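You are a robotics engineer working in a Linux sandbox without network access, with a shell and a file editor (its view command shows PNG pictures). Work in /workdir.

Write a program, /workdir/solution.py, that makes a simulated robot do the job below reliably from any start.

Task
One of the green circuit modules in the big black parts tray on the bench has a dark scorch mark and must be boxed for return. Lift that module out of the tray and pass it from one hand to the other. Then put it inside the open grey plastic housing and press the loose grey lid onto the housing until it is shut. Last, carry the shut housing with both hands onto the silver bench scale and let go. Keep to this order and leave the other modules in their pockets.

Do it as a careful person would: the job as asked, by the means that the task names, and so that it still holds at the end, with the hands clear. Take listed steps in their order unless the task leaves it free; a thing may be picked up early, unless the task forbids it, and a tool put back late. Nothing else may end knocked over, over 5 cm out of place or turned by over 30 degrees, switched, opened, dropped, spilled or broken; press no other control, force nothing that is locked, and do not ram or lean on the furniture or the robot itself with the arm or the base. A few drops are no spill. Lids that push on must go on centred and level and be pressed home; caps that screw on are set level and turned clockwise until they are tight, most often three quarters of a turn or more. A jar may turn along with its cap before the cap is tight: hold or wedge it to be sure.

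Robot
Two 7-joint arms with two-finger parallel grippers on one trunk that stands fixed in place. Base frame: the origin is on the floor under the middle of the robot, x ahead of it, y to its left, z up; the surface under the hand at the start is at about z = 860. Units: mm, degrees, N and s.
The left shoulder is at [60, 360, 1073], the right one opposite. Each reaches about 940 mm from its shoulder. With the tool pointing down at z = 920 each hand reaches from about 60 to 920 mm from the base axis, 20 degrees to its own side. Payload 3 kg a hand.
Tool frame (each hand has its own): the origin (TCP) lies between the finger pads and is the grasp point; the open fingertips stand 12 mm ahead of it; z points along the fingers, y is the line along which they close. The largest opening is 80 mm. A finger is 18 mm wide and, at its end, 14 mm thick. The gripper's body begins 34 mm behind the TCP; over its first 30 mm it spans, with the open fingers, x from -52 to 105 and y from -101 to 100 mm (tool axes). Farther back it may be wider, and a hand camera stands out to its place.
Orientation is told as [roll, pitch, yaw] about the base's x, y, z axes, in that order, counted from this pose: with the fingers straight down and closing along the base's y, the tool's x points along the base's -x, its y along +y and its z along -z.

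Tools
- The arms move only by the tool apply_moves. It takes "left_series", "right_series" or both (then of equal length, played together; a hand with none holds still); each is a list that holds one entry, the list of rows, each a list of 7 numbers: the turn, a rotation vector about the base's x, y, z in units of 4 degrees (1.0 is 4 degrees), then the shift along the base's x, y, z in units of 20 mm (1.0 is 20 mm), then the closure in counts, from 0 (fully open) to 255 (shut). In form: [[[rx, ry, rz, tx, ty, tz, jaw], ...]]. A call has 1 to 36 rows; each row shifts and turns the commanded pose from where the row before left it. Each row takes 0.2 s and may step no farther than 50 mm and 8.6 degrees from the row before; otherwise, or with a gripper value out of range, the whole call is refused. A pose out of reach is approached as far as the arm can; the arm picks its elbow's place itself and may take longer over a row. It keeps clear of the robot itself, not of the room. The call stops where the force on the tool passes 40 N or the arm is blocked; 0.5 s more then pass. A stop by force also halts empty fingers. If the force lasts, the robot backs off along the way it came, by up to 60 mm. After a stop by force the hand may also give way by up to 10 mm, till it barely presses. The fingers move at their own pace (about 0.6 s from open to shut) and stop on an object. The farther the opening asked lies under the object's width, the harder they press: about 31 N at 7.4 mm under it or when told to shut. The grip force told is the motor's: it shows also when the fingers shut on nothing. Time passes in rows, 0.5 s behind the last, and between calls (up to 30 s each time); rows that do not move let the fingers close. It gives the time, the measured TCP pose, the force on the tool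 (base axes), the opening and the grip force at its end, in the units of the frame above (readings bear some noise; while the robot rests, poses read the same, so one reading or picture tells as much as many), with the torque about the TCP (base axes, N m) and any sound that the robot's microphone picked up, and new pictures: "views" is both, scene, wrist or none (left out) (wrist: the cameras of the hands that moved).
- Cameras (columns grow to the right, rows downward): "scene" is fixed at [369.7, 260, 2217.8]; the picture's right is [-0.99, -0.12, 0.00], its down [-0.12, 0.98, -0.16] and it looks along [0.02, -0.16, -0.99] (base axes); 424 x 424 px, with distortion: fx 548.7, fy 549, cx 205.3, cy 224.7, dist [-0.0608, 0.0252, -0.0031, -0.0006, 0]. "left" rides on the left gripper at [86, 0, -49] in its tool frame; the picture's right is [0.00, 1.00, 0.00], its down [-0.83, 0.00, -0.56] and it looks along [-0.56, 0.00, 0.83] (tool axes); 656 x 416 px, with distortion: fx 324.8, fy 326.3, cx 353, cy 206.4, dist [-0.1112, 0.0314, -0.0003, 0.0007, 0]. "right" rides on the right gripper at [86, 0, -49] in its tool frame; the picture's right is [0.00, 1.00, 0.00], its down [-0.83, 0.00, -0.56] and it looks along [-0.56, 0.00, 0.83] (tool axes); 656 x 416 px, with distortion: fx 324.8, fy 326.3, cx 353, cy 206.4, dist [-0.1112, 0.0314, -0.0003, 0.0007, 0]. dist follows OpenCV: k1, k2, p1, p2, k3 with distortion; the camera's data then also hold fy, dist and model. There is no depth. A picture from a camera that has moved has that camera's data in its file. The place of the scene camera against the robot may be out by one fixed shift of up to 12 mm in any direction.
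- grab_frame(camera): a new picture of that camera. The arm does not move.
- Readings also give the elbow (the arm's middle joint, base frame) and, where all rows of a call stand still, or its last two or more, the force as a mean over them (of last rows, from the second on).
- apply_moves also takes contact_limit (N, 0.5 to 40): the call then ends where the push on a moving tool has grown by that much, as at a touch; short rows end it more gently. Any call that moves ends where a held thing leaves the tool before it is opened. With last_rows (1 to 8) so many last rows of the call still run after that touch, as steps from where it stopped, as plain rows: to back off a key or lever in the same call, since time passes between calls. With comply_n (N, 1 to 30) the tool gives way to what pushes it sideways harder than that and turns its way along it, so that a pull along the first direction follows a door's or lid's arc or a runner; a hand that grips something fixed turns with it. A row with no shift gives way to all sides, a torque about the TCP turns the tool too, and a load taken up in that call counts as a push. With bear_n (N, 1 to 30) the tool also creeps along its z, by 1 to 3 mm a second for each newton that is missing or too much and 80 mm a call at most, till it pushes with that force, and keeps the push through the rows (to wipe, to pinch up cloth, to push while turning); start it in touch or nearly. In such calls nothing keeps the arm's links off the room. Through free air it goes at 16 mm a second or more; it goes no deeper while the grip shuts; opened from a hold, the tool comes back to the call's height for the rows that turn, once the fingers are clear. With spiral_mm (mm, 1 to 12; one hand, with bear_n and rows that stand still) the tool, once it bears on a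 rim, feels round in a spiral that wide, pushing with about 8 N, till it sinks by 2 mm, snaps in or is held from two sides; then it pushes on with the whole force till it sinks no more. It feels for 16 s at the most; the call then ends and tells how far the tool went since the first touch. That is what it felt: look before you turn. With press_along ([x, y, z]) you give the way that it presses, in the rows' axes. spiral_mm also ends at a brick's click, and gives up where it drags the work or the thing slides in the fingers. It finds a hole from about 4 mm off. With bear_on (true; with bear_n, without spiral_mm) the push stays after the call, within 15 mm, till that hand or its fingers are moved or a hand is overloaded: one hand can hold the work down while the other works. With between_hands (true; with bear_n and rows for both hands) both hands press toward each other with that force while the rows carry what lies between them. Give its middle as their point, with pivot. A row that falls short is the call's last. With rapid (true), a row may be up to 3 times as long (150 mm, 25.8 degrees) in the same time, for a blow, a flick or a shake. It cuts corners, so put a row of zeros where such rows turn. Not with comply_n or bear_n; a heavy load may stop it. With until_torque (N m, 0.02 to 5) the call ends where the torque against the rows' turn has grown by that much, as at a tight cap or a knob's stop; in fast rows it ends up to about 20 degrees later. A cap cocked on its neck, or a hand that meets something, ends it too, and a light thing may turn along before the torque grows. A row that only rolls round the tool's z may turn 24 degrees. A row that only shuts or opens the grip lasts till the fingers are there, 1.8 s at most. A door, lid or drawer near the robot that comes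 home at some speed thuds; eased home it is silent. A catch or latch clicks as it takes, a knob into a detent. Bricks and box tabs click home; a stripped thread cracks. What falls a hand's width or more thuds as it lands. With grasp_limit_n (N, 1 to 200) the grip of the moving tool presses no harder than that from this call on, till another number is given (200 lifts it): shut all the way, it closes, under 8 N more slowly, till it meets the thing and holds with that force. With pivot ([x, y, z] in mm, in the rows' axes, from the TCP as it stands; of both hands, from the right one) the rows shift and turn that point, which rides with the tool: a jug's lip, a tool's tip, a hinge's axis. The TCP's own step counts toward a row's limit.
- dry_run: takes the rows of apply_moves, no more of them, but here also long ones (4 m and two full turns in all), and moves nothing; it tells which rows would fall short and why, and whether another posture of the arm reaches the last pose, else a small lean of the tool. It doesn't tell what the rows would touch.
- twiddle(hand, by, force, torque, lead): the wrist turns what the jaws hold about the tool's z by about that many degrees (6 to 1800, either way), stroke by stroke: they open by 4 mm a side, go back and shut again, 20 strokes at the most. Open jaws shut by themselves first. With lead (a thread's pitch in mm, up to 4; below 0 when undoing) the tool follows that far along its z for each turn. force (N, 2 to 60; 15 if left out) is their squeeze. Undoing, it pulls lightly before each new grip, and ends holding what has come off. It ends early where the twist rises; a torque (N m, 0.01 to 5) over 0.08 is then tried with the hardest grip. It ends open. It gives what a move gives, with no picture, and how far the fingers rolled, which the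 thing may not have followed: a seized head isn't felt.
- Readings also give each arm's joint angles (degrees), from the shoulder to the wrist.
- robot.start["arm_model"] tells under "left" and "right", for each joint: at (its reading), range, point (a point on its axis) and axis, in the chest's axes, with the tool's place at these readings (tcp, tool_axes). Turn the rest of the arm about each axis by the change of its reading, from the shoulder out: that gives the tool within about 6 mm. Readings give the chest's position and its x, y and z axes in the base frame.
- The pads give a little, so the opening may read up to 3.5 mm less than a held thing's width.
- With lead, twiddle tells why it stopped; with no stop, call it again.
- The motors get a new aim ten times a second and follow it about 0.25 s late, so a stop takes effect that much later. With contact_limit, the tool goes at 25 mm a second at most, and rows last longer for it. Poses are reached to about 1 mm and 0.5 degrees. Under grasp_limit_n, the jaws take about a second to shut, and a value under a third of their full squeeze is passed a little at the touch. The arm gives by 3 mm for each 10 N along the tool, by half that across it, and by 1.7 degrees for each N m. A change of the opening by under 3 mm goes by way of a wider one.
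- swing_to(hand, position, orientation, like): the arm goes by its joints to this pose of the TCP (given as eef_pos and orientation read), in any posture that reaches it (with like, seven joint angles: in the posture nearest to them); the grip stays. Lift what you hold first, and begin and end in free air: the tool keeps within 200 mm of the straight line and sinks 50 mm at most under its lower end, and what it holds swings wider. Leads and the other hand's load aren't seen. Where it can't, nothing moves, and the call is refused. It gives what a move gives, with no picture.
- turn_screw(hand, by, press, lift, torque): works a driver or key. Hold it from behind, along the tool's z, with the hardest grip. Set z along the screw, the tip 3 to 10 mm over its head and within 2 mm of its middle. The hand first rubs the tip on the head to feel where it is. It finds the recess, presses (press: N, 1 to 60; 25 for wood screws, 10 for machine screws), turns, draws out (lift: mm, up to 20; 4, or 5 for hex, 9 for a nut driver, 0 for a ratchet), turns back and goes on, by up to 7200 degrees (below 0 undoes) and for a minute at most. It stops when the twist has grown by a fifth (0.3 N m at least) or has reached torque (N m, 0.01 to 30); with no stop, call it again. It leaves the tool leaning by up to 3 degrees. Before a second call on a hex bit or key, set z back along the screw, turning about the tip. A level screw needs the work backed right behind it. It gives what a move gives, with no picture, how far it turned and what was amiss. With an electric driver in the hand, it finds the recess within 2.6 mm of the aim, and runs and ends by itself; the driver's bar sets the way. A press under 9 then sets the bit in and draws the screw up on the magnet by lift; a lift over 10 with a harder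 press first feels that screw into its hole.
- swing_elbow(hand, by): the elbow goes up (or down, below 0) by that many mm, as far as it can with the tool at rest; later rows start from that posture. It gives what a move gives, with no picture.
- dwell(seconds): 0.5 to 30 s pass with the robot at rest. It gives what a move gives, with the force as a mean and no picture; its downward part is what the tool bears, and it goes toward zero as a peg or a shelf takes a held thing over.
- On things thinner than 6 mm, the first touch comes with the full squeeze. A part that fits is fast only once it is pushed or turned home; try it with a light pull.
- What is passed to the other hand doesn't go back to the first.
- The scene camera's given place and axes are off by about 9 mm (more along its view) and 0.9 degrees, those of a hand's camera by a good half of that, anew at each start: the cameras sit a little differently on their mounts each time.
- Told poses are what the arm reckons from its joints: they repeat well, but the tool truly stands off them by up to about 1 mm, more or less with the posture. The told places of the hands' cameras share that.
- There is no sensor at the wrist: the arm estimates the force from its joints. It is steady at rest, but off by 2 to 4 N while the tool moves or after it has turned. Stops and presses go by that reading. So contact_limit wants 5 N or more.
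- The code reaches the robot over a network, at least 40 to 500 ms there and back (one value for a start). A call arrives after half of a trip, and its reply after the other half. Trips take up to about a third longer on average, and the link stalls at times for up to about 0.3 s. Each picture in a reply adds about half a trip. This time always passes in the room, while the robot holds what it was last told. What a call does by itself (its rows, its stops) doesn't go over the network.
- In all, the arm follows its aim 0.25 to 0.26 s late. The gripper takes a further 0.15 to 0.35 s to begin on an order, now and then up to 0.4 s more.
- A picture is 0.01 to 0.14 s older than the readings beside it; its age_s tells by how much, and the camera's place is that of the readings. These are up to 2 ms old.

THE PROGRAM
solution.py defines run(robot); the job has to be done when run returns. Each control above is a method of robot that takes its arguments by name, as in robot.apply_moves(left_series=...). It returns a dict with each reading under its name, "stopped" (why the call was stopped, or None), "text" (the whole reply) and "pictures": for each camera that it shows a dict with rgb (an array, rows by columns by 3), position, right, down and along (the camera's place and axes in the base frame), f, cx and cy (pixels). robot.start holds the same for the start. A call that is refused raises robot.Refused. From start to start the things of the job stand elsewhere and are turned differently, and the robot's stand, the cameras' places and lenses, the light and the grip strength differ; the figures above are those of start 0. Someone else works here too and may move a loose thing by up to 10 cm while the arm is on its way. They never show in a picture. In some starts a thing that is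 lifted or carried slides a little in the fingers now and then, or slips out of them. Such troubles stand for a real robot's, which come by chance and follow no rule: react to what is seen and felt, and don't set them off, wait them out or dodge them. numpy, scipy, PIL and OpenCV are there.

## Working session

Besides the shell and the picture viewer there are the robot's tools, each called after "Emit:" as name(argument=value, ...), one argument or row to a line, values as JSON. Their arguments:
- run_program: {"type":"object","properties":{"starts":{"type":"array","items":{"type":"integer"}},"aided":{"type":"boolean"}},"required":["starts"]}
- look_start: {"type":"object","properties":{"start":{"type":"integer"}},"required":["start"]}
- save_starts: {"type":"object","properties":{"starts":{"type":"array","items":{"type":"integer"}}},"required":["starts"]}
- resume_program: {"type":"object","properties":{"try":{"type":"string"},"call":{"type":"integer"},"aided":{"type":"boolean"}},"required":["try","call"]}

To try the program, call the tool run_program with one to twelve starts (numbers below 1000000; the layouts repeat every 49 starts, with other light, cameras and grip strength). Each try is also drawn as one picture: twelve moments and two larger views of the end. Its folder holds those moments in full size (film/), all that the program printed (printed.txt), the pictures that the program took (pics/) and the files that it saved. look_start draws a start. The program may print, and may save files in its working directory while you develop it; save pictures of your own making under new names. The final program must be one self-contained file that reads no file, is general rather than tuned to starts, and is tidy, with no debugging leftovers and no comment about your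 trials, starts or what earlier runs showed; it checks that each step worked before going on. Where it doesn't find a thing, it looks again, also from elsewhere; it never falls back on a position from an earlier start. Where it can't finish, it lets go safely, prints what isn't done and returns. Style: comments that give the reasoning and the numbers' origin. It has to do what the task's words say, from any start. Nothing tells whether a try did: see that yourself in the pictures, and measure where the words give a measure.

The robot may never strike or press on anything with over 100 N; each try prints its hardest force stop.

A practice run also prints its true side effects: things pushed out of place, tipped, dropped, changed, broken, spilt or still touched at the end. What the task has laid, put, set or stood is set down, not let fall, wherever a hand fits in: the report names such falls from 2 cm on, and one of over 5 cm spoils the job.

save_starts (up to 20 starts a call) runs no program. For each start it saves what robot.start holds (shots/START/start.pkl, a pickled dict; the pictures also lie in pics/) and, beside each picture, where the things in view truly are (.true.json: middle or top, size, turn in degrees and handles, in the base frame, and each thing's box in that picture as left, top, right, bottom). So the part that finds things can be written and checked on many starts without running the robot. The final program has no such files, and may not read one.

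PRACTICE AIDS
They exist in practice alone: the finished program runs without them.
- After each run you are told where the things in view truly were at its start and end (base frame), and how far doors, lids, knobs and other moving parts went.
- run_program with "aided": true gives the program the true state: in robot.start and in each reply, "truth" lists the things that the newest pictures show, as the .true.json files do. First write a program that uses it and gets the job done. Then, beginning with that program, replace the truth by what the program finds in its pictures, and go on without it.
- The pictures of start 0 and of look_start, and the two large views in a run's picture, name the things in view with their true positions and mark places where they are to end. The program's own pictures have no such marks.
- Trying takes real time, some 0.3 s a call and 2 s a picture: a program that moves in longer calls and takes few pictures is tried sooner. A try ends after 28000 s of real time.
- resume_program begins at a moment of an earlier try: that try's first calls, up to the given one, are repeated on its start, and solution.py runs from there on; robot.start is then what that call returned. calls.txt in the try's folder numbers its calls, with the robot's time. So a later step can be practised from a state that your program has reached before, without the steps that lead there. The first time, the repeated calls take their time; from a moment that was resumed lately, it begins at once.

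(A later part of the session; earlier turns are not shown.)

Emit:
run_program(
  starts=[111,113,115,123,176,177,178,179,180,181,182,184],
  aided=true,
)

```text
start 111: the program ran to its end; ended at 382 s after 129 calls; force stops 0; side effects: none; picture: runs/019_start111/film.png
truly, at the start (base frame, mm): scorched control module middle [684.0, 132.0, 924.0], turned 0.0 degrees; module housing middle [432.0, 47.0, 879.0], turned 30.0 degrees; bench scale middle [411.0, 244.0, 869.0], turned -90.0 degrees; control module middle [684.0, -189.0, 924.0], turned 0.0 degrees; yellow lot label middle [602.0, 157.0, 906.0], turned -90.0 degrees; control module middle [684.0, -348.0, 924.0], turned 0.0 degrees; green test button middle [645.0, 467.0, 921.0], slid to -0.0 (shut 0.0, open 4.0); housing lid middle [450.0, -130.0, 913.0], turned -90.0 degrees; bench scale tare button middle [325.0, 190.0, 879.0], slid to -0.0 (shut 0.0, open 2.0); control module middle [786.0, -348.0, 924.0], turned 0.0 degrees; duct tape middle [430.0, -130.0, 884.0], turned -90.0 degrees; control module middle [787.0, -28.0, 924.0], turned 0.0 degrees; control module middle [891.0, -189.0, 924.0], turned 0.0 degrees; control module middle [890.0, -349.0, 924.0], turned 0.0 degrees; bench parts tray middle [890.0, -108.0, 912.0], turned 0.0 degrees; tester power switch middle [645.0, 625.0, 927.0], turned to 0.0 degrees (shut 0.0, open 90.0)
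truly, at the end (base frame, mm): scorched control module middle [412.0, 251.0, 897.0], turned -149.0 degrees; module housing middle [411.0, 250.0, 897.0], turned 31.0 degrees; bench scale middle [411.0, 244.0, 869.0], turned -90.0 degrees; green test button middle [645.0, 467.0, 921.0], slid to -0.0 (shut 0.0, open 4.0); tester power switch middle [645.0, 625.0, 927.0], turned to 0.0 degrees (shut 0.0, open 90.0); housing lid middle [411.0, 250.0, 914.0], turned -149.0 degrees; control module middle [684.0, -348.0, 924.0], turned 0.0 degrees; tester lid middle [796.0, 545.0, 963.0], turned to 0.0 degrees (shut 0.0, open 100.0); bench scale tare button middle [325.0, 190.0, 879.0], slid to -0.0 (shut 0.0, open 2.0); duct tape middle [430.0, -130.0, 884.0], turned -90.0 degrees; control module middle [786.0, -348.0, 924.0], turned 0.0 degrees; control module middle [684.0, -189.0, 924.0], turned 0.0 degrees
truly, parts that move: green test button slides from 0 (shut) to 4 (open) mm: -0 at the start, -0 to -0 on the way, -0 at the end; bench scale tare button slides from 0 (shut) to 2 (open) mm: -0 at the start, -0 to -0 on the way, -0 at the end; tester power switch turns from 0 (shut) to 90 (open) degrees: 0 at the start, 0 to 0 on the way, 0 at the end; tester lid turns from 0 (shut) to 100 (open) degrees: 0 at the start, 0 to 0 on the way, 0 at the end; right bench drawer slides from 0 (shut) to 220 (open) mm: 0 at the start, 0 to 0 on the way, 0 at the end; sprung test probes slides from 0 (shut) to 5 (open) mm: -0 at the start, -0 to -0 on the way, -0 at the end

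start 113: the program ran to its end; ended at 305 s after 128 calls; force stops 0; side effects: none; picture: runs/019_start113/film.png
truly, at the start (base frame, mm): scorched control module middle [640.0, 220.0, 924.0], turned 0.0 degrees; module housing middle [364.0, 50.0, 879.0], turned 127.0 degrees; bench scale middle [397.0, 253.0, 869.0], turned 93.0 degrees; control module middle [640.0, -101.0, 924.0], turned 0.0 degrees; control module middle [743.0, 60.0, 924.0], turned 0.0 degrees; control module middle [640.0, -260.0, 924.0], turned 0.0 degrees; control module middle [847.0, -101.0, 924.0], turned 0.0 degrees; control module middle [742.0, -260.0, 924.0], turned 0.0 degrees; housing lid middle [450.0, -130.0, 913.0], turned -90.0 degrees; bench parts tray middle [846.0, -20.0, 912.0], turned 0.0 degrees; green test button middle [645.0, 467.0, 921.0], slid to -0.0 (shut 0.0, open 4.0); yellow lot label middle [558.0, 245.0, 906.0], turned -90.0 degrees; bench scale tare button middle [480.0, 313.0, 879.0], slid to -0.0 (shut 0.0, open 2.0); control module middle [846.0, -261.0, 924.0], turned 0.0 degrees; duct tape middle [430.0, -130.0, 884.0], turned -90.0 degrees; control module middle [949.0, -101.0, 924.0], turned 0.0 degrees
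truly, at the end (base frame, mm): scorched control module middle [396.0, 250.0, 897.0], turned -53.0 degrees; module housing middle [396.0, 250.0, 897.0], turned 126.0 degrees; bench scale middle [397.0, 253.0, 869.0], turned 93.0 degrees; green test button middle [645.0, 467.0, 921.0], slid to -0.0 (shut 0.0, open 4.0); tester power switch middle [645.0, 625.0, 927.0], turned to 0.0 degrees (shut 0.0, open 90.0); bench scale tare button middle [480.0, 313.0, 879.0], slid to -0.0 (shut 0.0, open 2.0); housing lid middle [396.0, 250.0, 914.0], turned -54.0 degrees; control module middle [640.0, -260.0, 924.0], turned 0.0 degrees; yellow lot label middle [558.0, 245.0, 906.0], turned -90.0 degrees; tester lid middle [796.0, 545.0, 963.0], turned to 0.0 degrees (shut 0.0, open 100.0); duct tape middle [430.0, -130.0, 884.0], turned -90.0 degrees; control module middle [742.0, -260.0, 924.0], turned 0.0 degrees
truly, parts that move: green test button slides from 0 (shut) to 4 (open) mm: -0 at the start, -0 to -0 on the way, -0 at the end; bench scale tare button slides from 0 (shut) to 2 (open) mm: -0 at the start, -0 to -0 on the way, -0 at the end; tester power switch turns from 0 (shut) to 90 (open) degrees: 0 at the start, 0 to 0 on the way, 0 at the end; tester lid turns from 0 (shut) to 100 (open) degrees: 0 at the start, 0 to 0 on the way, 0 at the end; sprung test probes slides from 0 (shut) to 5 (open) mm: -0 at the start, -0 to -0 on the way, -0 at the end; right bench drawer slides from 0 (shut) to 220 (open) mm: 0 at the start, 0 to 0 on the way, 0 at the end

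start 115: the program ran to its end; ended at 1406 s after 576 calls; force stops 1, the hardest at 40 N; side effects: none; picture: runs/019_start115/film.png
truly, at the start (base frame, mm): scorched control module middle [626.0, 70.0, 924.0], turned 0.0 degrees; module housing middle [379.0, -17.0, 879.0], turned 32.0 degrees; bench scale middle [382.0, 200.0, 869.0], turned -90.0 degrees; green test button middle [645.0, 317.0, 921.0], slid to -0.0 (shut 0.0, open 4.0); yellow lot label middle [544.0, 95.0, 906.0], turned -90.0 degrees; housing lid middle [450.0, -280.0, 913.0], turned -90.0 degrees; control module middle [626.0, -251.0, 924.0], turned 0.0 degrees; tester lid middle [796.0, 395.0, 963.0], turned to 0.0 degrees (shut 0.0, open 100.0); sprung test probes middle [784.0, 395.0, 935.0], slid to -0.0 (shut 0.0, open 5.0); duct tape middle [430.0, -280.0, 884.0], turned -90.0 degrees; control module middle [832.0, 69.0, 924.0], turned 0.0 degrees; tester power switch middle [645.0, 475.0, 927.0], turned to 0.0 degrees (shut 0.0, open 90.0); control module middle [626.0, -410.0, 924.0], turned 0.0 degrees; control module middle [729.0, -90.0, 924.0], turned 0.0 degrees; bench scale tare button middle [296.0, 145.0, 879.0], slid to -0.0 (shut 0.0, open 2.0); control module middle [728.0, -410.0, 924.0], turned 0.0 degrees
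truly, at the end (base frame, mm): scorched control module middle [427.0, -453.0, 879.0], turned 180.0 degrees; module housing middle [428.0, -455.0, 879.0], turned 1.0 degrees; bench scale middle [382.0, 200.0, 869.0], turned -90.0 degrees; housing lid middle [428.0, -455.0, 896.0], turned -180.0 degrees; control module middle [626.0, -410.0, 924.0], turned 0.0 degrees; duct tape middle [430.0, -280.0, 884.0], turned -90.0 degrees; green test button middle [645.0, 317.0, 921.0], slid to -0.0 (shut 0.0, open 4.0); control module middle [728.0, -410.0, 924.0], turned 0.0 degrees; control module middle [626.0, -251.0, 924.0], turned 0.0 degrees; tester lid middle [796.0, 395.0, 963.0], turned to 0.0 degrees (shut 0.0, open 100.0); middle bench drawer middle [412.0, 690.0, 693.0], slid to 0.0 (shut 0.0, open 220.0)
truly, parts that move: green test button slides from 0 (shut) to 4 (open) mm: -0 at the start, -0 to -0 on the way, -0 at the end; tester lid turns from 0 (shut) to 100 (open) degrees: 0 at the start, 0 to 0 on the way, 0 at the end; sprung test probes slides from 0 (shut) to 5 (open) mm: -0 at the start, -0 to -0 on the way, -0 at the end; tester power switch turns from 0 (shut) to 90 (open) degrees: 0 at the start, 0 to 0 on the way, 0 at the end; bench scale tare button slides from 0 (shut) to 2 (open) mm: -0 at the start, -0 to -0 on the way, -0 at the end; right bench drawer slides from 0 (shut) to 220 (open) mm: 0 at the start, 0 to 0 on the way, 0 at the end; middle bench drawer slides from 0 (shut) to 220 (open) mm: 0 at the start, 0 to 0 on the way, 0 at the end
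Setback: the lid is not shut
Setback: the lid is not shut
Setback: a move was stopped (stopped in row 4 (left hand): the force on the tool passed its limit at 40 N (the readings
Setback: the housing is nowhere to be seen
Setback: the housing is nowhere to be seen
Setback: the housing is nowhere to be seen
Setback: the housing is nowhere to be seen
Setback: the housing is nowhere to be seen
Setback: the housing is nowhere to be seen
Setback: the housing is nowhere to be seen
Setback: the housing is nowhere to be seen
Setback: the housing is nowhere to be seen
Setback: the housing is nowhere to be seen
Setback: the housing is nowhere to be seen
Setback: the housing is nowhere to be seen
Setback: the housing is nowhere to be seen
Not done: shutting the lid; carrying the housing onto the scale

start 123: the program ran to its end; ended at 354 s after 133 calls; force stops 0; side effects: none; picture: runs/019_start123/film.png
truly, at the start (base frame, mm): scorched control module middle [778.0, 220.0, 924.0], turned 0.0 degrees; module housing middle [492.0, 155.0, 879.0], turned 47.0 degrees; bench scale middle [523.0, 421.0, 869.0], turned -31.0 degrees; housing lid middle [500.0, -130.0, 913.0], turned -90.0 degrees; duct tape middle [480.0, -130.0, 884.0], turned -90.0 degrees; bench scale tare button middle [526.0, 319.0, 879.0], slid to -0.0 (shut 0.0, open 2.0); control module middle [778.0, -101.0, 924.0], turned 0.0 degrees; yellow lot label middle [696.0, 245.0, 906.0], turned -90.0 degrees; green test button middle [695.0, 467.0, 921.0], slid to -0.0 (shut 0.0, open 4.0); control module middle [778.0, -260.0, 924.0], turned 0.0 degrees; control module middle [881.0, 60.0, 924.0], turned 0.0 degrees
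truly, at the end (base frame, mm): scorched control module middle [526.0, 419.0, 897.0], turned 34.0 degrees; module housing middle [526.0, 421.0, 897.0], turned 35.0 degrees; bench scale middle [523.0, 421.0, 869.0], turned -31.0 degrees; housing lid middle [526.0, 421.0, 914.0], turned 35.0 degrees; bench scale tare button middle [526.0, 319.0, 879.0], slid to -0.0 (shut 0.0, open 2.0); green test button middle [695.0, 467.0, 921.0], slid to -0.0 (shut 0.0, open 4.0); tester power switch middle [695.0, 625.0, 927.0], turned to 0.0 degrees (shut 0.0, open 90.0); duct tape middle [480.0, -130.0, 884.0], turned -90.0 degrees; yellow lot label middle [696.0, 245.0, 906.0], turned -90.0 degrees
truly, parts that move: bench scale tare button slides from 0 (shut) to 2 (open) mm: -0 at the start, -0 to -0 on the way, -0 at the end; green test button slides from 0 (shut) to 4 (open) mm: -0 at the start, -0 to -0 on the way, -0 at the end; tester power switch turns from 0 (shut) to 90 (open) degrees: 0 at the start, 0 to 0 on the way, 0 at the end; tester lid turns from 0 (shut) to 100 (open) degrees: 0 at the start, 0 to 0 on the way, 0 at the end; sprung test probes slides from 0 (shut) to 5 (open) mm: -0 at the start, -0 to -0 on the way, -0 at the end

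start 176: the program ran to its end; ended at 336 s after 129 calls; force stops 0; side effects: none; picture: runs/019_start176/film.png
truly, at the start (base frame, mm): scorched control module middle [637.0, 120.0, 924.0], turned 0.0 degrees; module housing middle [381.0, -7.0, 879.0], turned -152.0 degrees; bench scale middle [455.0, 455.0, 869.0], turned -97.0 degrees; control module middle [637.0, -201.0, 924.0], turned 0.0 degrees; green test button middle [645.0, 367.0, 921.0], slid to -0.0 (shut 0.0, open 4.0); tester power switch middle [645.0, 525.0, 927.0], turned to 0.0 degrees (shut 0.0, open 90.0); control module middle [637.0, -360.0, 924.0], turned 0.0 degrees; housing lid middle [450.0, -230.0, 913.0], turned -90.0 degrees; control module middle [740.0, -40.0, 924.0], turned 0.0 degrees; control module middle [739.0, -360.0, 924.0], turned 0.0 degrees; tester lid middle [796.0, 445.0, 963.0], turned to 0.0 degrees (shut 0.0, open 100.0); sprung test probes middle [785.0, 444.0, 935.0], slid to -0.0 (shut 0.0, open 5.0); duct tape middle [430.0, -230.0, 884.0], turned -90.0 degrees; control module middle [844.0, -201.0, 924.0], turned 0.0 degrees; yellow lot label middle [555.0, 145.0, 906.0], turned -90.0 degrees; bench parts tray middle [843.0, -120.0, 912.0], turned 0.0 degrees
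truly, at the end (base frame, mm): scorched control module middle [456.0, 456.0, 897.0], turned -135.0 degrees; module housing middle [457.0, 454.0, 897.0], turned -135.0 degrees; bench scale middle [455.0, 455.0, 869.0], turned -97.0 degrees; housing lid middle [457.0, 454.0, 914.0], turned -135.0 degrees; bench scale tare button middle [363.0, 410.0, 879.0], slid to -0.0 (shut 0.0, open 2.0); tester power switch middle [645.0, 525.0, 927.0], turned to 0.0 degrees (shut 0.0, open 90.0); control module middle [637.0, -360.0, 924.0], turned 0.0 degrees; green test button middle [645.0, 367.0, 921.0], slid to -0.0 (shut 0.0, open 4.0); duct tape middle [430.0, -230.0, 884.0], turned -90.0 degrees; control module middle [739.0, -360.0, 924.0], turned 0.0 degrees; tester lid middle [796.0, 445.0, 963.0], turned to 0.0 degrees (shut 0.0, open 100.0); sprung test probes middle [785.0, 444.0, 935.0], slid to -0.0 (shut 0.0, open 5.0); control module middle [637.0, -201.0, 924.0], turned 0.0 degrees
truly, parts that move: green test button slides from 0 (shut) to 4 (open) mm: -0 at the start, -0 to -0 on the way, -0 at the end; tester power switch turns from 0 (shut) to 90 (open) degrees: 0 at the start, 0 to 0 on the way, 0 at the end; tester lid turns from 0 (shut) to 100 (open) degrees: 0 at the start, 0 to 0 on the way, 0 at the end; sprung test probes slides from 0 (shut) to 5 (open) mm: -0 at the start, -0 to -0 on the way, -0 at the end; bench scale tare button slides from 0 (shut) to 2 (open) mm: -0 at the start, -0 to -0 on the way, -0 at the end; right bench drawer slides from 0 (shut) to 220 (open) mm: 0 at the start, 0 to 0 on the way, 0 at the end; middle bench drawer slides from 0 (shut) to 220 (open) mm: 0 at the start, 0 to 0 on the way, 0 at the end

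start 177: the program ran to its end; ended at 353 s after 132 calls; force stops 0; side effects: none; picture: runs/019_start177/film.png
truly, at the start (base frame, mm): scorched control module middle [758.0, 120.0, 924.0], turned 0.0 degrees; module housing middle [482.0, -28.0, 879.0], turned -78.0 degrees; bench scale middle [466.0, 352.0, 869.0], turned 54.0 degrees; housing lid middle [500.0, -230.0, 913.0], turned -90.0 degrees; duct tape middle [480.0, -230.0, 884.0], turned -90.0 degrees; control module middle [758.0, -201.0, 924.0], turned 0.0 degrees; yellow lot label middle [676.0, 145.0, 906.0], turned -90.0 degrees; bench scale tare button middle [568.0, 346.0, 879.0], slid to -0.0 (shut 0.0, open 2.0); green test button middle [695.0, 367.0, 921.0], slid to -0.0 (shut 0.0, open 4.0); control module middle [758.0, -360.0, 924.0], turned 0.0 degrees; control module middle [861.0, -40.0, 924.0], turned 0.0 degrees; control module middle [860.0, -360.0, 924.0], turned 0.0 degrees; tester power switch middle [695.0, 525.0, 927.0], turned to 0.0 degrees (shut 0.0, open 90.0); tester lid middle [846.0, 445.0, 963.0], turned to 0.0 degrees (shut 0.0, open 100.0)
truly, at the end (base frame, mm): scorched control module middle [468.0, 350.0, 897.0], turned -32.0 degrees; module housing middle [467.0, 349.0, 897.0], turned -33.0 degrees; bench scale middle [466.0, 352.0, 869.0], turned 54.0 degrees; housing lid middle [467.0, 349.0, 914.0], turned -33.0 degrees; bench scale tare button middle [568.0, 346.0, 879.0], slid to -0.0 (shut 0.0, open 2.0); tester power switch middle [695.0, 525.0, 927.0], turned to 0.0 degrees (shut 0.0, open 90.0); duct tape middle [480.0, -230.0, 884.0], turned -90.0 degrees; green test button middle [695.0, 367.0, 921.0], slid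 to -0.0 (shut 0.0, open 4.0); control module middle [758.0, -360.0, 924.0], turned 0.0 degrees
truly, parts that move: bench scale tare button slides from 0 (shut) to 2 (open) mm: -0 at the start, -0 to -0 on the way, -0 at the end; green test button slides from 0 (shut) to 4 (open) mm: -0 at the start, -0 to -0 on the way, -0 at the end; tester power switch turns from 0 (shut) to 90 (open) degrees: 0 at the start, 0 to 0 on the way, 0 at the end; tester lid turns from 0 (shut) to 100 (open) degrees: 0 at the start, 0 to 0 on the way, 0 at the end; right bench drawer slides from 0 (shut) to 220 (open) mm: 0 at the start, 0 to 0 on the way, 0 at the end; sprung test probes slides from 0 (shut) to 5 (open) mm: -0 at the start, -0 to -0 on the way, -0 at the end

start 178: the program ran to its end; ended at 374 s after 144 calls; force stops 0; side effects: none; picture: runs/019_start178/film.png
truly, at the start (base frame, mm): scorched control module middle [771.0, 170.0, 924.0], turned 0.0 degrees; module housing middle [535.0, 186.0, 879.0], turned -178.0 degrees; bench scale middle [502.0, 439.0, 869.0], turned -21.0 degrees; control module middle [771.0, -151.0, 924.0], turned 0.0 degrees; control module middle [771.0, -310.0, 924.0], turned 0.0 degrees; housing lid middle [500.0, -180.0, 913.0], turned -90.0 degrees; bench scale tare button middle [522.0, 339.0, 879.0], slid to -0.0 (shut 0.0, open 2.0); control module middle [874.0, 10.0, 924.0], turned 0.0 degrees; duct tape middle [480.0, -180.0, 884.0], turned -90.0 degrees; control module middle [873.0, -310.0, 924.0], turned 0.0 degrees; green test button middle [695.0, 417.0, 921.0], slid to -0.0 (shut 0.0, open 4.0); control module middle [978.0, -151.0, 924.0], turned 0.0 degrees; yellow lot label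 middle [689.0, 195.0, 906.0], turned -90.0 degrees; bench parts tray middle [977.0, -70.0, 912.0], turned 0.0 degrees; control module middle [977.0, -311.0, 924.0], turned 0.0 degrees
truly, at the end (base frame, mm): scorched control module middle [506.0, 445.0, 897.0], turned -161.0 degrees; module housing middle [507.0, 443.0, 897.0], turned -161.0 degrees; bench scale middle [502.0, 439.0, 869.0], turned -21.0 degrees; housing lid middle [507.0, 443.0, 914.0], turned -162.0 degrees; bench scale tare button middle [522.0, 339.0, 879.0], slid to -0.0 (shut 0.0, open 2.0); tester power switch middle [695.0, 575.0, 927.0], turned to 0.0 degrees (shut 0.0, open 90.0); green test button middle [695.0, 417.0, 921.0], slid to -0.0 (shut 0.0, open 4.0); duct tape middle [480.0, -180.0, 884.0], turned -90.0 degrees; control module middle [771.0, -310.0, 924.0], turned 0.0 degrees
truly, parts that move: bench scale tare button slides from 0 (shut) to 2 (open) mm: -0 at the start, -0 to -0 on the way, -0 at the end; green test button slides from 0 (shut) to 4 (open) mm: -0 at the start, -0 to -0 on the way, -0 at the end; sprung test probes slides from 0 (shut) to 5 (open) mm: -0 at the start, -0 to -0 on the way, -0 at the end; tester lid turns from 0 (shut) to 100 (open) degrees: 0 at the start, 0 to 0 on the way, 0 at the end; tester power switch turns from 0 (shut) to 90 (open) degrees: 0 at the start, 0 to 0 on the way, 0 at the end
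Setback: the housing was lost from sight while a camera was being set

start 179: the program ran to its end; ended at 4751 s after 453 calls; force stops 0; side effects: scorched control module was let fall 5 cm into its place; picture: runs/019_start179/film.png
truly, at the start (base frame, mm): scorched control module middle [700.0, 170.0, 924.0], turned 0.0 degrees; module housing middle [507.0, 133.0, 879.0], turned 168.0 degrees; bench scale middle [462.0, 404.0, 869.0], turned 26.0 degrees; bench scale tare button middle [550.0, 351.0, 879.0], slid to -0.0 (shut 0.0, open 2.0); housing lid middle [500.0, -180.0, 913.0], turned -90.0 degrees; yellow lot label middle [618.0, 195.0, 906.0], turned -90.0 degrees; green test button middle [695.0, 417.0, 921.0], slid to -0.0 (shut 0.0, open 4.0); duct tape middle [480.0, -180.0, 884.0], turned -90.0 degrees; control module middle [700.0, -151.0, 924.0], turned 0.0 degrees; tester power switch middle [695.0, 575.0, 927.0], turned to 0.0 degrees (shut 0.0, open 90.0); control module middle [803.0, 10.0, 924.0], turned 0.0 degrees; tester lid middle [846.0, 495.0, 963.0], turned to 0.0 degrees (shut 0.0, open 100.0); sprung test probes middle [835.0, 494.0, 935.0], slid to -0.0 (shut 0.0, open 5.0); control module middle [700.0, -310.0, 924.0], turned 0.0 degrees
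truly, at the end (base frame, mm): scorched control module middle [669.0, 140.0, 948.0], turned -29.0 degrees; module housing middle [482.0, 122.0, 879.0], turned 139.0 degrees; bench scale middle [462.0, 404.0, 869.0], turned 26.0 degrees; bench scale tare button middle [550.0, 351.0, 879.0], slid to -0.0 (shut 0.0, open 2.0); tester power switch middle [695.0, 575.0, 927.0], turned to 0.0 degrees (shut 0.0, open 90.0); green test button middle [695.0, 417.0, 921.0], slid to -0.0 (shut 0.0, open 4.0); housing lid middle [500.0, -180.0, 913.0], turned -90.0 degrees; control module middle [700.0, -310.0, 924.0], turned 0.0 degrees; duct tape middle [480.0, -180.0, 884.0], turned -90.0 degrees
truly, parts that move: bench scale tare button slides from 0 (shut) to 2 (open) mm: -0 at the start, -0 to -0 on the way, -0 at the end; green test button slides from 0 (shut) to 4 (open) mm: -0 at the start, -0 to -0 on the way, -0 at the end; tester power switch turns from 0 (shut) to 90 (open) degrees: 0 at the start, 0 to 0 on the way, 0 at the end; tester lid turns from 0 (shut) to 100 (open) degrees: 0 at the start, 0 to 0 on the way, 0 at the end; sprung test probes slides from 0 (shut) to 5 (open) mm: -0 at the start, -0 to -0 on the way, -0 at the end; right bench drawer slides from 0 (shut) to 220 (open) mm: 0 at the start, 0 to 0 on the way, 0 at the end
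Setback: a move was stopped (stopped in row 11 (left hand): the held thing left the tool; the commanded pose is now the
Setback: the module is nowhere to be seen
Setback: the module is nowhere to be seen
Setback: the module is nowhere to be seen
Setback: the module is nowhere to be seen
Setback: the module is nowhere to be seen
Setback: the module is nowhere to be seen
Setback: the module is nowhere to be seen
Setback: the module is nowhere to be seen
Setback: the module is nowhere to be seen
Setback: the module is nowhere to be seen
Setback: the module is nowhere to be seen
Setback: the module is nowhere to be seen
Setback: the module is nowhere to be seen
Setback: the module is nowhere to be seen
Setback: the module is nowhere to be seen
Not done: passing the module and putting it in the housing; shutting the lid; carrying the housing onto the scale

start 180: the program ran to its end; ended at 457 s after 170 calls; force stops 0; side effects: none; picture: runs/019_start180/film.png
truly, at the start (base frame, mm): scorched control module middle [631.0, 220.0, 924.0], turned 0.0 degrees; module housing middle [418.0, 141.0, 879.0], turned -93.0 degrees; bench scale middle [397.0, 533.0, 869.0], turned 37.0 degrees; bench scale tare button middle [493.0, 498.0, 879.0], slid to -0.0 (shut 0.0, open 2.0); control module middle [631.0, -101.0, 924.0], turned 0.0 degrees; green test button middle [645.0, 467.0, 921.0], slid to -0.0 (shut 0.0, open 4.0); tester power switch middle [645.0, 625.0, 927.0], turned to 0.0 degrees (shut 0.0, open 90.0); housing lid middle [450.0, -130.0, 913.0], turned -90.0 degrees; control module middle [734.0, 60.0, 924.0], turned 0.0 degrees; control module middle [631.0, -260.0, 924.0], turned 0.0 degrees; duct tape middle [430.0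, -130.0, 884.0], turned -90.0 degrees; yellow lot label middle [549.0, 245.0, 906.0], turned -90.0 degrees; control module middle [838.0, -101.0, 924.0], turned 0.0 degrees; control module middle [733.0, -260.0, 924.0], turned 0.0 degrees; tester lid middle [796.0, 545.0, 963.0], turned to 0.0 degrees (shut 0.0, open 100.0); sprung test probes middle [784.0, 545.0, 935.0], slid to -0.0 (shut 0.0, open 5.0)
truly, at the end (base frame, mm): scorched control module middle [398.0, 535.0, 897.0], turned 20.0 degrees; module housing middle [399.0, 537.0, 897.0], turned -158.0 degrees; bench scale middle [397.0, 533.0, 869.0], turned 38.0 degrees; housing lid middle [399.0, 537.0, 914.0], turned 22.0 degrees; bench scale tare button middle [493.0, 498.0, 879.0], slid to -0.0 (shut 0.0, open 2.0); green test button middle [645.0, 467.0, 921.0], slid to -0.0 (shut 0.0, open 4.0); tester power switch middle [645.0, 625.0, 927.0], turned to 0.0 degrees (shut 0.0, open 90.0); control module middle [631.0, -260.0, 924.0], turned 0.0 degrees; yellow lot label middle [549.0, 245.0, 906.0], turned -90.0 degrees; tester lid middle [796.0, 545.0, 963.0], turned to 0.0 degrees (shut 0.0, open 100.0); sprung test probes middle [784.0, 545.0, 935.0], slid to -0.0 (shut 0.0, open 5.0); duct tape middle [430.0, -130.0, 884.0], turned -90.0 degrees; control module middle [733.0, -260.0, 924.0], turned 0.0 degrees
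truly, parts that move: bench scale tare button slides from 0 (shut) to 2 (open) mm: -0 at the start, -0 to 0.3 on the way, -0 at the end; green test button slides from 0 (shut) to 4 (open) mm: -0 at the start, -0 to -0 on the way, -0 at the end; tester power switch turns from 0 (shut) to 90 (open) degrees: 0 at the start, 0 to 0 on the way, 0 at the end; tester lid turns from 0 (shut) to 100 (open) degrees: 0 at the start, 0 to 0 on the way, 0 at the end; sprung test probes slides from 0 (shut) to 5 (open) mm: -0 at the start, -0 to -0 on the way, -0 at the end; right bench drawer slides from 0 (shut) to 220 (open) mm: 0 at the start, 0 to 0 on the way, 0 at the end; middle bench drawer slides from 0 (shut) to 220 (open) mm: 0 at the start, 0 to 0 on the way, 0 at the end
Setback: the housing does not stand on the scale

start 181: the program ran to its end; ended at 313 s after 130 calls; force stops 0; side effects: none; picture: runs/019_start181/film.png
truly, at the start (base frame, mm): scorched control module middle [729.0, 170.0, 924.0], turned 0.0 degrees; module housing middle [397.0, 63.0, 879.0], turned -108.0 degrees; bench scale middle [451.0, 331.0, 869.0], turned -128.0 degrees; control module middle [729.0, -151.0, 924.0], turned 0.0 degrees; control module middle [729.0, -310.0, 924.0], turned 0.0 degrees; housing lid middle [450.0, -180.0, 913.0], turned -90.0 degrees; duct tape middle [430.0, -180.0, 884.0], turned -90.0 degrees; control module middle [831.0, -310.0, 924.0], turned 0.0 degrees; green test button middle [645.0, 417.0, 921.0], slid to -0.0 (shut 0.0, open 4.0); bench scale tare button middle [349.0, 341.0, 879.0], slid to -0.0 (shut 0.0, open 2.0); control module middle [832.0, 10.0, 924.0], turned 0.0 degrees; yellow lot label middle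 [647.0, 195.0, 906.0], turned -90.0 degrees; control module middle [936.0, -151.0, 924.0], turned 0.0 degrees; tester power switch middle [645.0, 575.0, 927.0], turned to 0.0 degrees (shut 0.0, open 90.0); control module middle [935.0, -311.0, 924.0], turned 0.0 degrees; bench parts tray middle [935.0, -70.0, 912.0], turned 0.0 degrees
truly, at the end (base frame, mm): scorched control module middle [452.0, 331.0, 897.0], turned -107.0 degrees; module housing middle [455.0, 331.0, 897.0], turned -106.0 degrees; bench scale middle [451.0, 331.0, 869.0], turned -128.0 degrees; housing lid middle [455.0, 331.0, 914.0], turned -106.0 degrees; tester power switch middle [645.0, 575.0, 927.0], turned to 0.0 degrees (shut 0.0, open 90.0); bench scale tare button middle [349.0, 341.0, 879.0], slid to -0.0 (shut 0.0, open 2.0); green test button middle [645.0, 417.0, 921.0], slid to -0.0 (shut 0.0, open 4.0); duct tape middle [430.0, -180.0, 884.0], turned -90.0 degrees; tester lid middle [796.0, 495.0, 963.0], turned to 0.0 degrees (shut 0.0, open 100.0); sprung test probes middle [785.0, 494.0, 935.0], slid to -0.0 (shut 0.0, open 5.0); control module middle [729.0, -310.0, 924.0], turned 0.0 degrees
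truly, parts that move: green test button slides from 0 (shut) to 4 (open) mm: -0 at the start, -0 to -0 on the way, -0 at the end; bench scale tare button slides from 0 (shut) to 2 (open) mm: -0 at the start, -0 to -0 on the way, -0 at the end; tester power switch turns from 0 (shut) to 90 (open) degrees: 0 at the start, 0 to 0 on the way, 0 at the end; tester lid turns from 0 (shut) to 100 (open) degrees: 0 at the start, 0 to 0 on the way, 0 at the end; sprung test probes slides from 0 (shut) to 5 (open) mm: -0 at the start, -0 to -0 on the way, -0 at the end; right bench drawer slides from 0 (shut) to 220 (open) mm: 0 at the start, 0 to 0 on the way, 0 at the end; middle bench drawer slides from 0 (shut) to 220 (open) mm: 0 at the start, 0 to 0 on the way, 0 at the end

start 182: the program ran to its end; ended at 4581 s after 440 calls; force stops 0; side effects: mod was dropped, not set down; scorched control module was let fall 10 cm into its place; picture: runs/019_start182/film.png
truly, at the start (base frame, mm): scorched control module middle [684.0, 162.0, 924.0], turned 0.0 degrees; module housing middle [478.0, 155.0, 879.0], turned -86.0 degrees; bench scale middle [447.0, 387.0, 869.0], turned 95.0 degrees; control module middle [684.0, -159.0, 924.0], turned 0.0 degrees; control module middle [787.0, 2.0, 924.0], turned 0.0 degrees; housing lid middle [450.0, -130.0, 913.0], turned -90.0 degrees; control module middle [684.0, -318.0, 924.0], turned 0.0 degrees; duct tape middle [430.0, -130.0, 884.0], turned -90.0 degrees; control module middle [891.0, -159.0, 924.0], turned 0.0 degrees; bench scale tare button middle [528.0, 449.0, 879.0], slid to -0.0 (shut 0.0, open 2.0); control module middle [786.0, -318.0, 924.0], turned 0.0 degrees; bench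 parts tray middle [890.0, -78.0, 912.0], turned 0.0 degrees; yellow lot label middle [602.0, 187.0, 906.0], turned -90.0 degrees; green test button middle [645.0, 467.0, 921.0], slid to -0.0 (shut 0.0, open 4.0); control module middle [890.0, -319.0, 924.0], turned 0.0 degrees; control module middle [890.0, 161.0, 924.0], turned 0.0 degrees
truly, at the end (base frame, mm): scorched control module middle [540.0, 93.0, 869.0], turned 173.0 degrees; module housing middle [459.0, 197.0, 879.0], turned -37.0 degrees; bench scale middle [447.0, 387.0, 869.0], turned 95.0 degrees; bench scale tare button middle [528.0, 449.0, 879.0], slid to -0.0 (shut 0.0, open 2.0); green test button middle [645.0, 467.0, 921.0], slid to -0.0 (shut 0.0, open 4.0); tester power switch middle [645.0, 625.0, 927.0], turned to 0.0 degrees (shut 0.0, open 90.0); control module middle [684.0, -318.0, 924.0], turned 0.0 degrees; tester lid middle [796.0, 545.0, 963.0], turned to -0.0 degrees (shut 0.0, open 100.0); sprung test probes middle [785.0, 544.0, 935.0], slid to -0.0 (shut 0.0, open 5.0); housing lid middle [450.0, -130.0, 913.0], turned -90.0 degrees; duct tape middle [430.0, -130.0, 884.0], turned -90.0 degrees; control module middle [786.0, -318.0, 924.0], turned 0.0 degrees
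truly, parts that move: bench scale tare button slides from 0 (shut) to 2 (open) mm: -0 at the start, -0 to -0 on the way, -0 at the end; green test button slides from 0 (shut) to 4 (open) mm: -0 at the start, -0 to -0 on the way, -0 at the end; tester power switch turns from 0 (shut) to 90 (open) degrees: 0 at the start, 0 to 0 on the way, 0 at the end; tester lid turns from 0 (shut) to 100 (open) degrees: 0 at the start, 0 to 0 on the way, -0 at the end; sprung test probes slides from 0 (shut) to 5 (open) mm: -0 at the start, -0 to -0 on the way, -0 at the end
Setback: the left hand has missed the housing
Setback: a move was stopped (stopped in row 13 (left hand): the held thing left the tool; the commanded pose is now the
Setback: the module is nowhere to be seen
Setback: the module is nowhere to be seen
Setback: the module is nowhere to be seen
Setback: the module is nowhere to be seen
Setback: the module is nowhere to be seen
Setback: the module is nowhere to be seen
Setback: the module is nowhere to be seen
Setback: the module is nowhere to be seen
Setback: the module is nowhere to be seen
Setback: the module is nowhere to be seen
Setback: the module is nowhere to be seen
Setback: the module is nowhere to be seen
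Setback: the module is nowhere to be seen
Setback: the module is nowhere to be seen
Not done: passing the module and putting it in the housing; shutting the lid; carrying the housing onto the scale

start 184: the program ran to its end; ended at 1723 s after 589 calls; force stops 1, the hardest at 51 N; side effects: none; picture: runs/019_start184/film.png
truly, at the start (base frame, mm): scorched control module middle [684.0, 145.0, 924.0], turned 0.0 degrees; module housing middle [475.0, 23.0, 879.0], turned 41.0 degrees; bench scale middle [411.0, 323.0, 869.0], turned -131.0 degrees; control module middle [684.0, -176.0, 924.0], turned 0.0 degrees; yellow lot label middle [602.0, 170.0, 906.0], turned -90.0 degrees; green test button middle [645.0, 467.0, 921.0], slid to -0.0 (shut 0.0, open 4.0); control module middle [684.0, -335.0, 924.0], turned 0.0 degrees; bench scale tare button middle [310.0, 338.0, 879.0], slid to -0.0 (shut 0.0, open 2.0); housing lid middle [450.0, -130.0, 913.0], turned -90.0 degrees; control module middle [787.0, -15.0, 924.0], turned 0.0 degrees; control module middle [786.0, -335.0, 924.0], turned 0.0 degrees; duct tape middle [430.0, -130.0, 884.0], turned -90.0 degrees; control module middle [891.0, -176.0, 924.0], turned 0.0 degrees; bench parts tray middle [890.0, -95.0, 912.0], turned 0.0 degrees; tester power switch middle [645.0, 625.0, 927.0], turned to 0.0 degrees (shut 0.0, open 90.0); control module middle [890.0, -336.0, 924.0], turned 0.0 degrees
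truly, at the end (base frame, mm): scorched control module middle [474.0, -394.0, 879.0], turned 59.0 degrees; module housing middle [477.0, -397.0, 879.0], turned -121.0 degrees; bench scale middle [411.0, 323.0, 869.0], turned -131.0 degrees; housing lid middle [477.0, -397.0, 896.0], turned 60.0 degrees; green test button middle [645.0, 467.0, 921.0], slid to -0.0 (shut 0.0, open 4.0); tester power switch middle [645.0, 625.0, 927.0], turned to 0.0 degrees (shut 0.0, open 90.0); bench scale tare button middle [310.0, 338.0, 879.0], slid to -0.0 (shut 0.0, open 2.0); control module middle [684.0, -335.0, 924.0], turned 0.0 degrees; tester lid middle [796.0, 545.0, 963.0], turned to 0.0 degrees (shut 0.0, open 100.0); sprung test probes middle [784.0, 545.0, 935.0], slid to -0.0 (shut 0.0, open 5.0); duct tape middle [430.0, -130.0, 884.0], turned -90.0 degrees; control module middle [786.0, -335.0, 924.0], turned 0.0 degrees
truly, parts that move: green test button slides from 0 (shut) to 4 (open) mm: -0 at the start, -0 to -0 on the way, -0 at the end; bench scale tare button slides from 0 (shut) to 2 (open) mm: -0 at the start, -0 to -0 on the way, -0 at the end; tester power switch turns from 0 (shut) to 90 (open) degrees: 0 at the start, 0 to 0 on the way, 0 at the end; tester lid turns from 0 (shut) to 100 (open) degrees: 0 at the start, 0 to 0 on the way, 0 at the end; sprung test probes slides from 0 (shut) to 5 (open) mm: -0 at the start, -0 to -0 on the way, -0 at the end; right bench drawer slides from 0 (shut) to 220 (open) mm: 0 at the start, 0 to 0 on the way, 0 at the end
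Setback: the lid is not shut
Setback: a move was stopped (stopped in row 10 (right hand): the force on the tool passed its limit at 51 N (the readin
Setback: the housing is nowhere to be seen
Setback: the housing is nowhere to be seen
Setback: the housing is nowhere to be seen
Setback: the housing is nowhere to be seen
Setback: the housing is nowhere to be seen
Setback: the housing is nowhere to be seen
Setback: the housing is nowhere to be seen
Setback: the housing is nowhere to be seen
Setback: the housing is nowhere to be seen
Setback: the housing is nowhere to be seen
Setback: the housing is nowhere to be seen
Setback: the housing is nowhere to be seen
Setback: the housing is nowhere to be seen
Setback: the housing is nowhere to be seen
Not done: shutting the lid; carrying the housing onto the scale
```

```bash
cd /workdir && wc -l src/*.py dev_log.py && ls runs | tail -30
```

```text
   84 src/dev_log.py
  222 src/p1_geo.py
  107 src/p2_arms.py
  451 src/p3_sight.py
  133 src/p4_plan.py
  621 src/p5_job.py
 1618 totalwc: dev_log.py: No such file or directory
```

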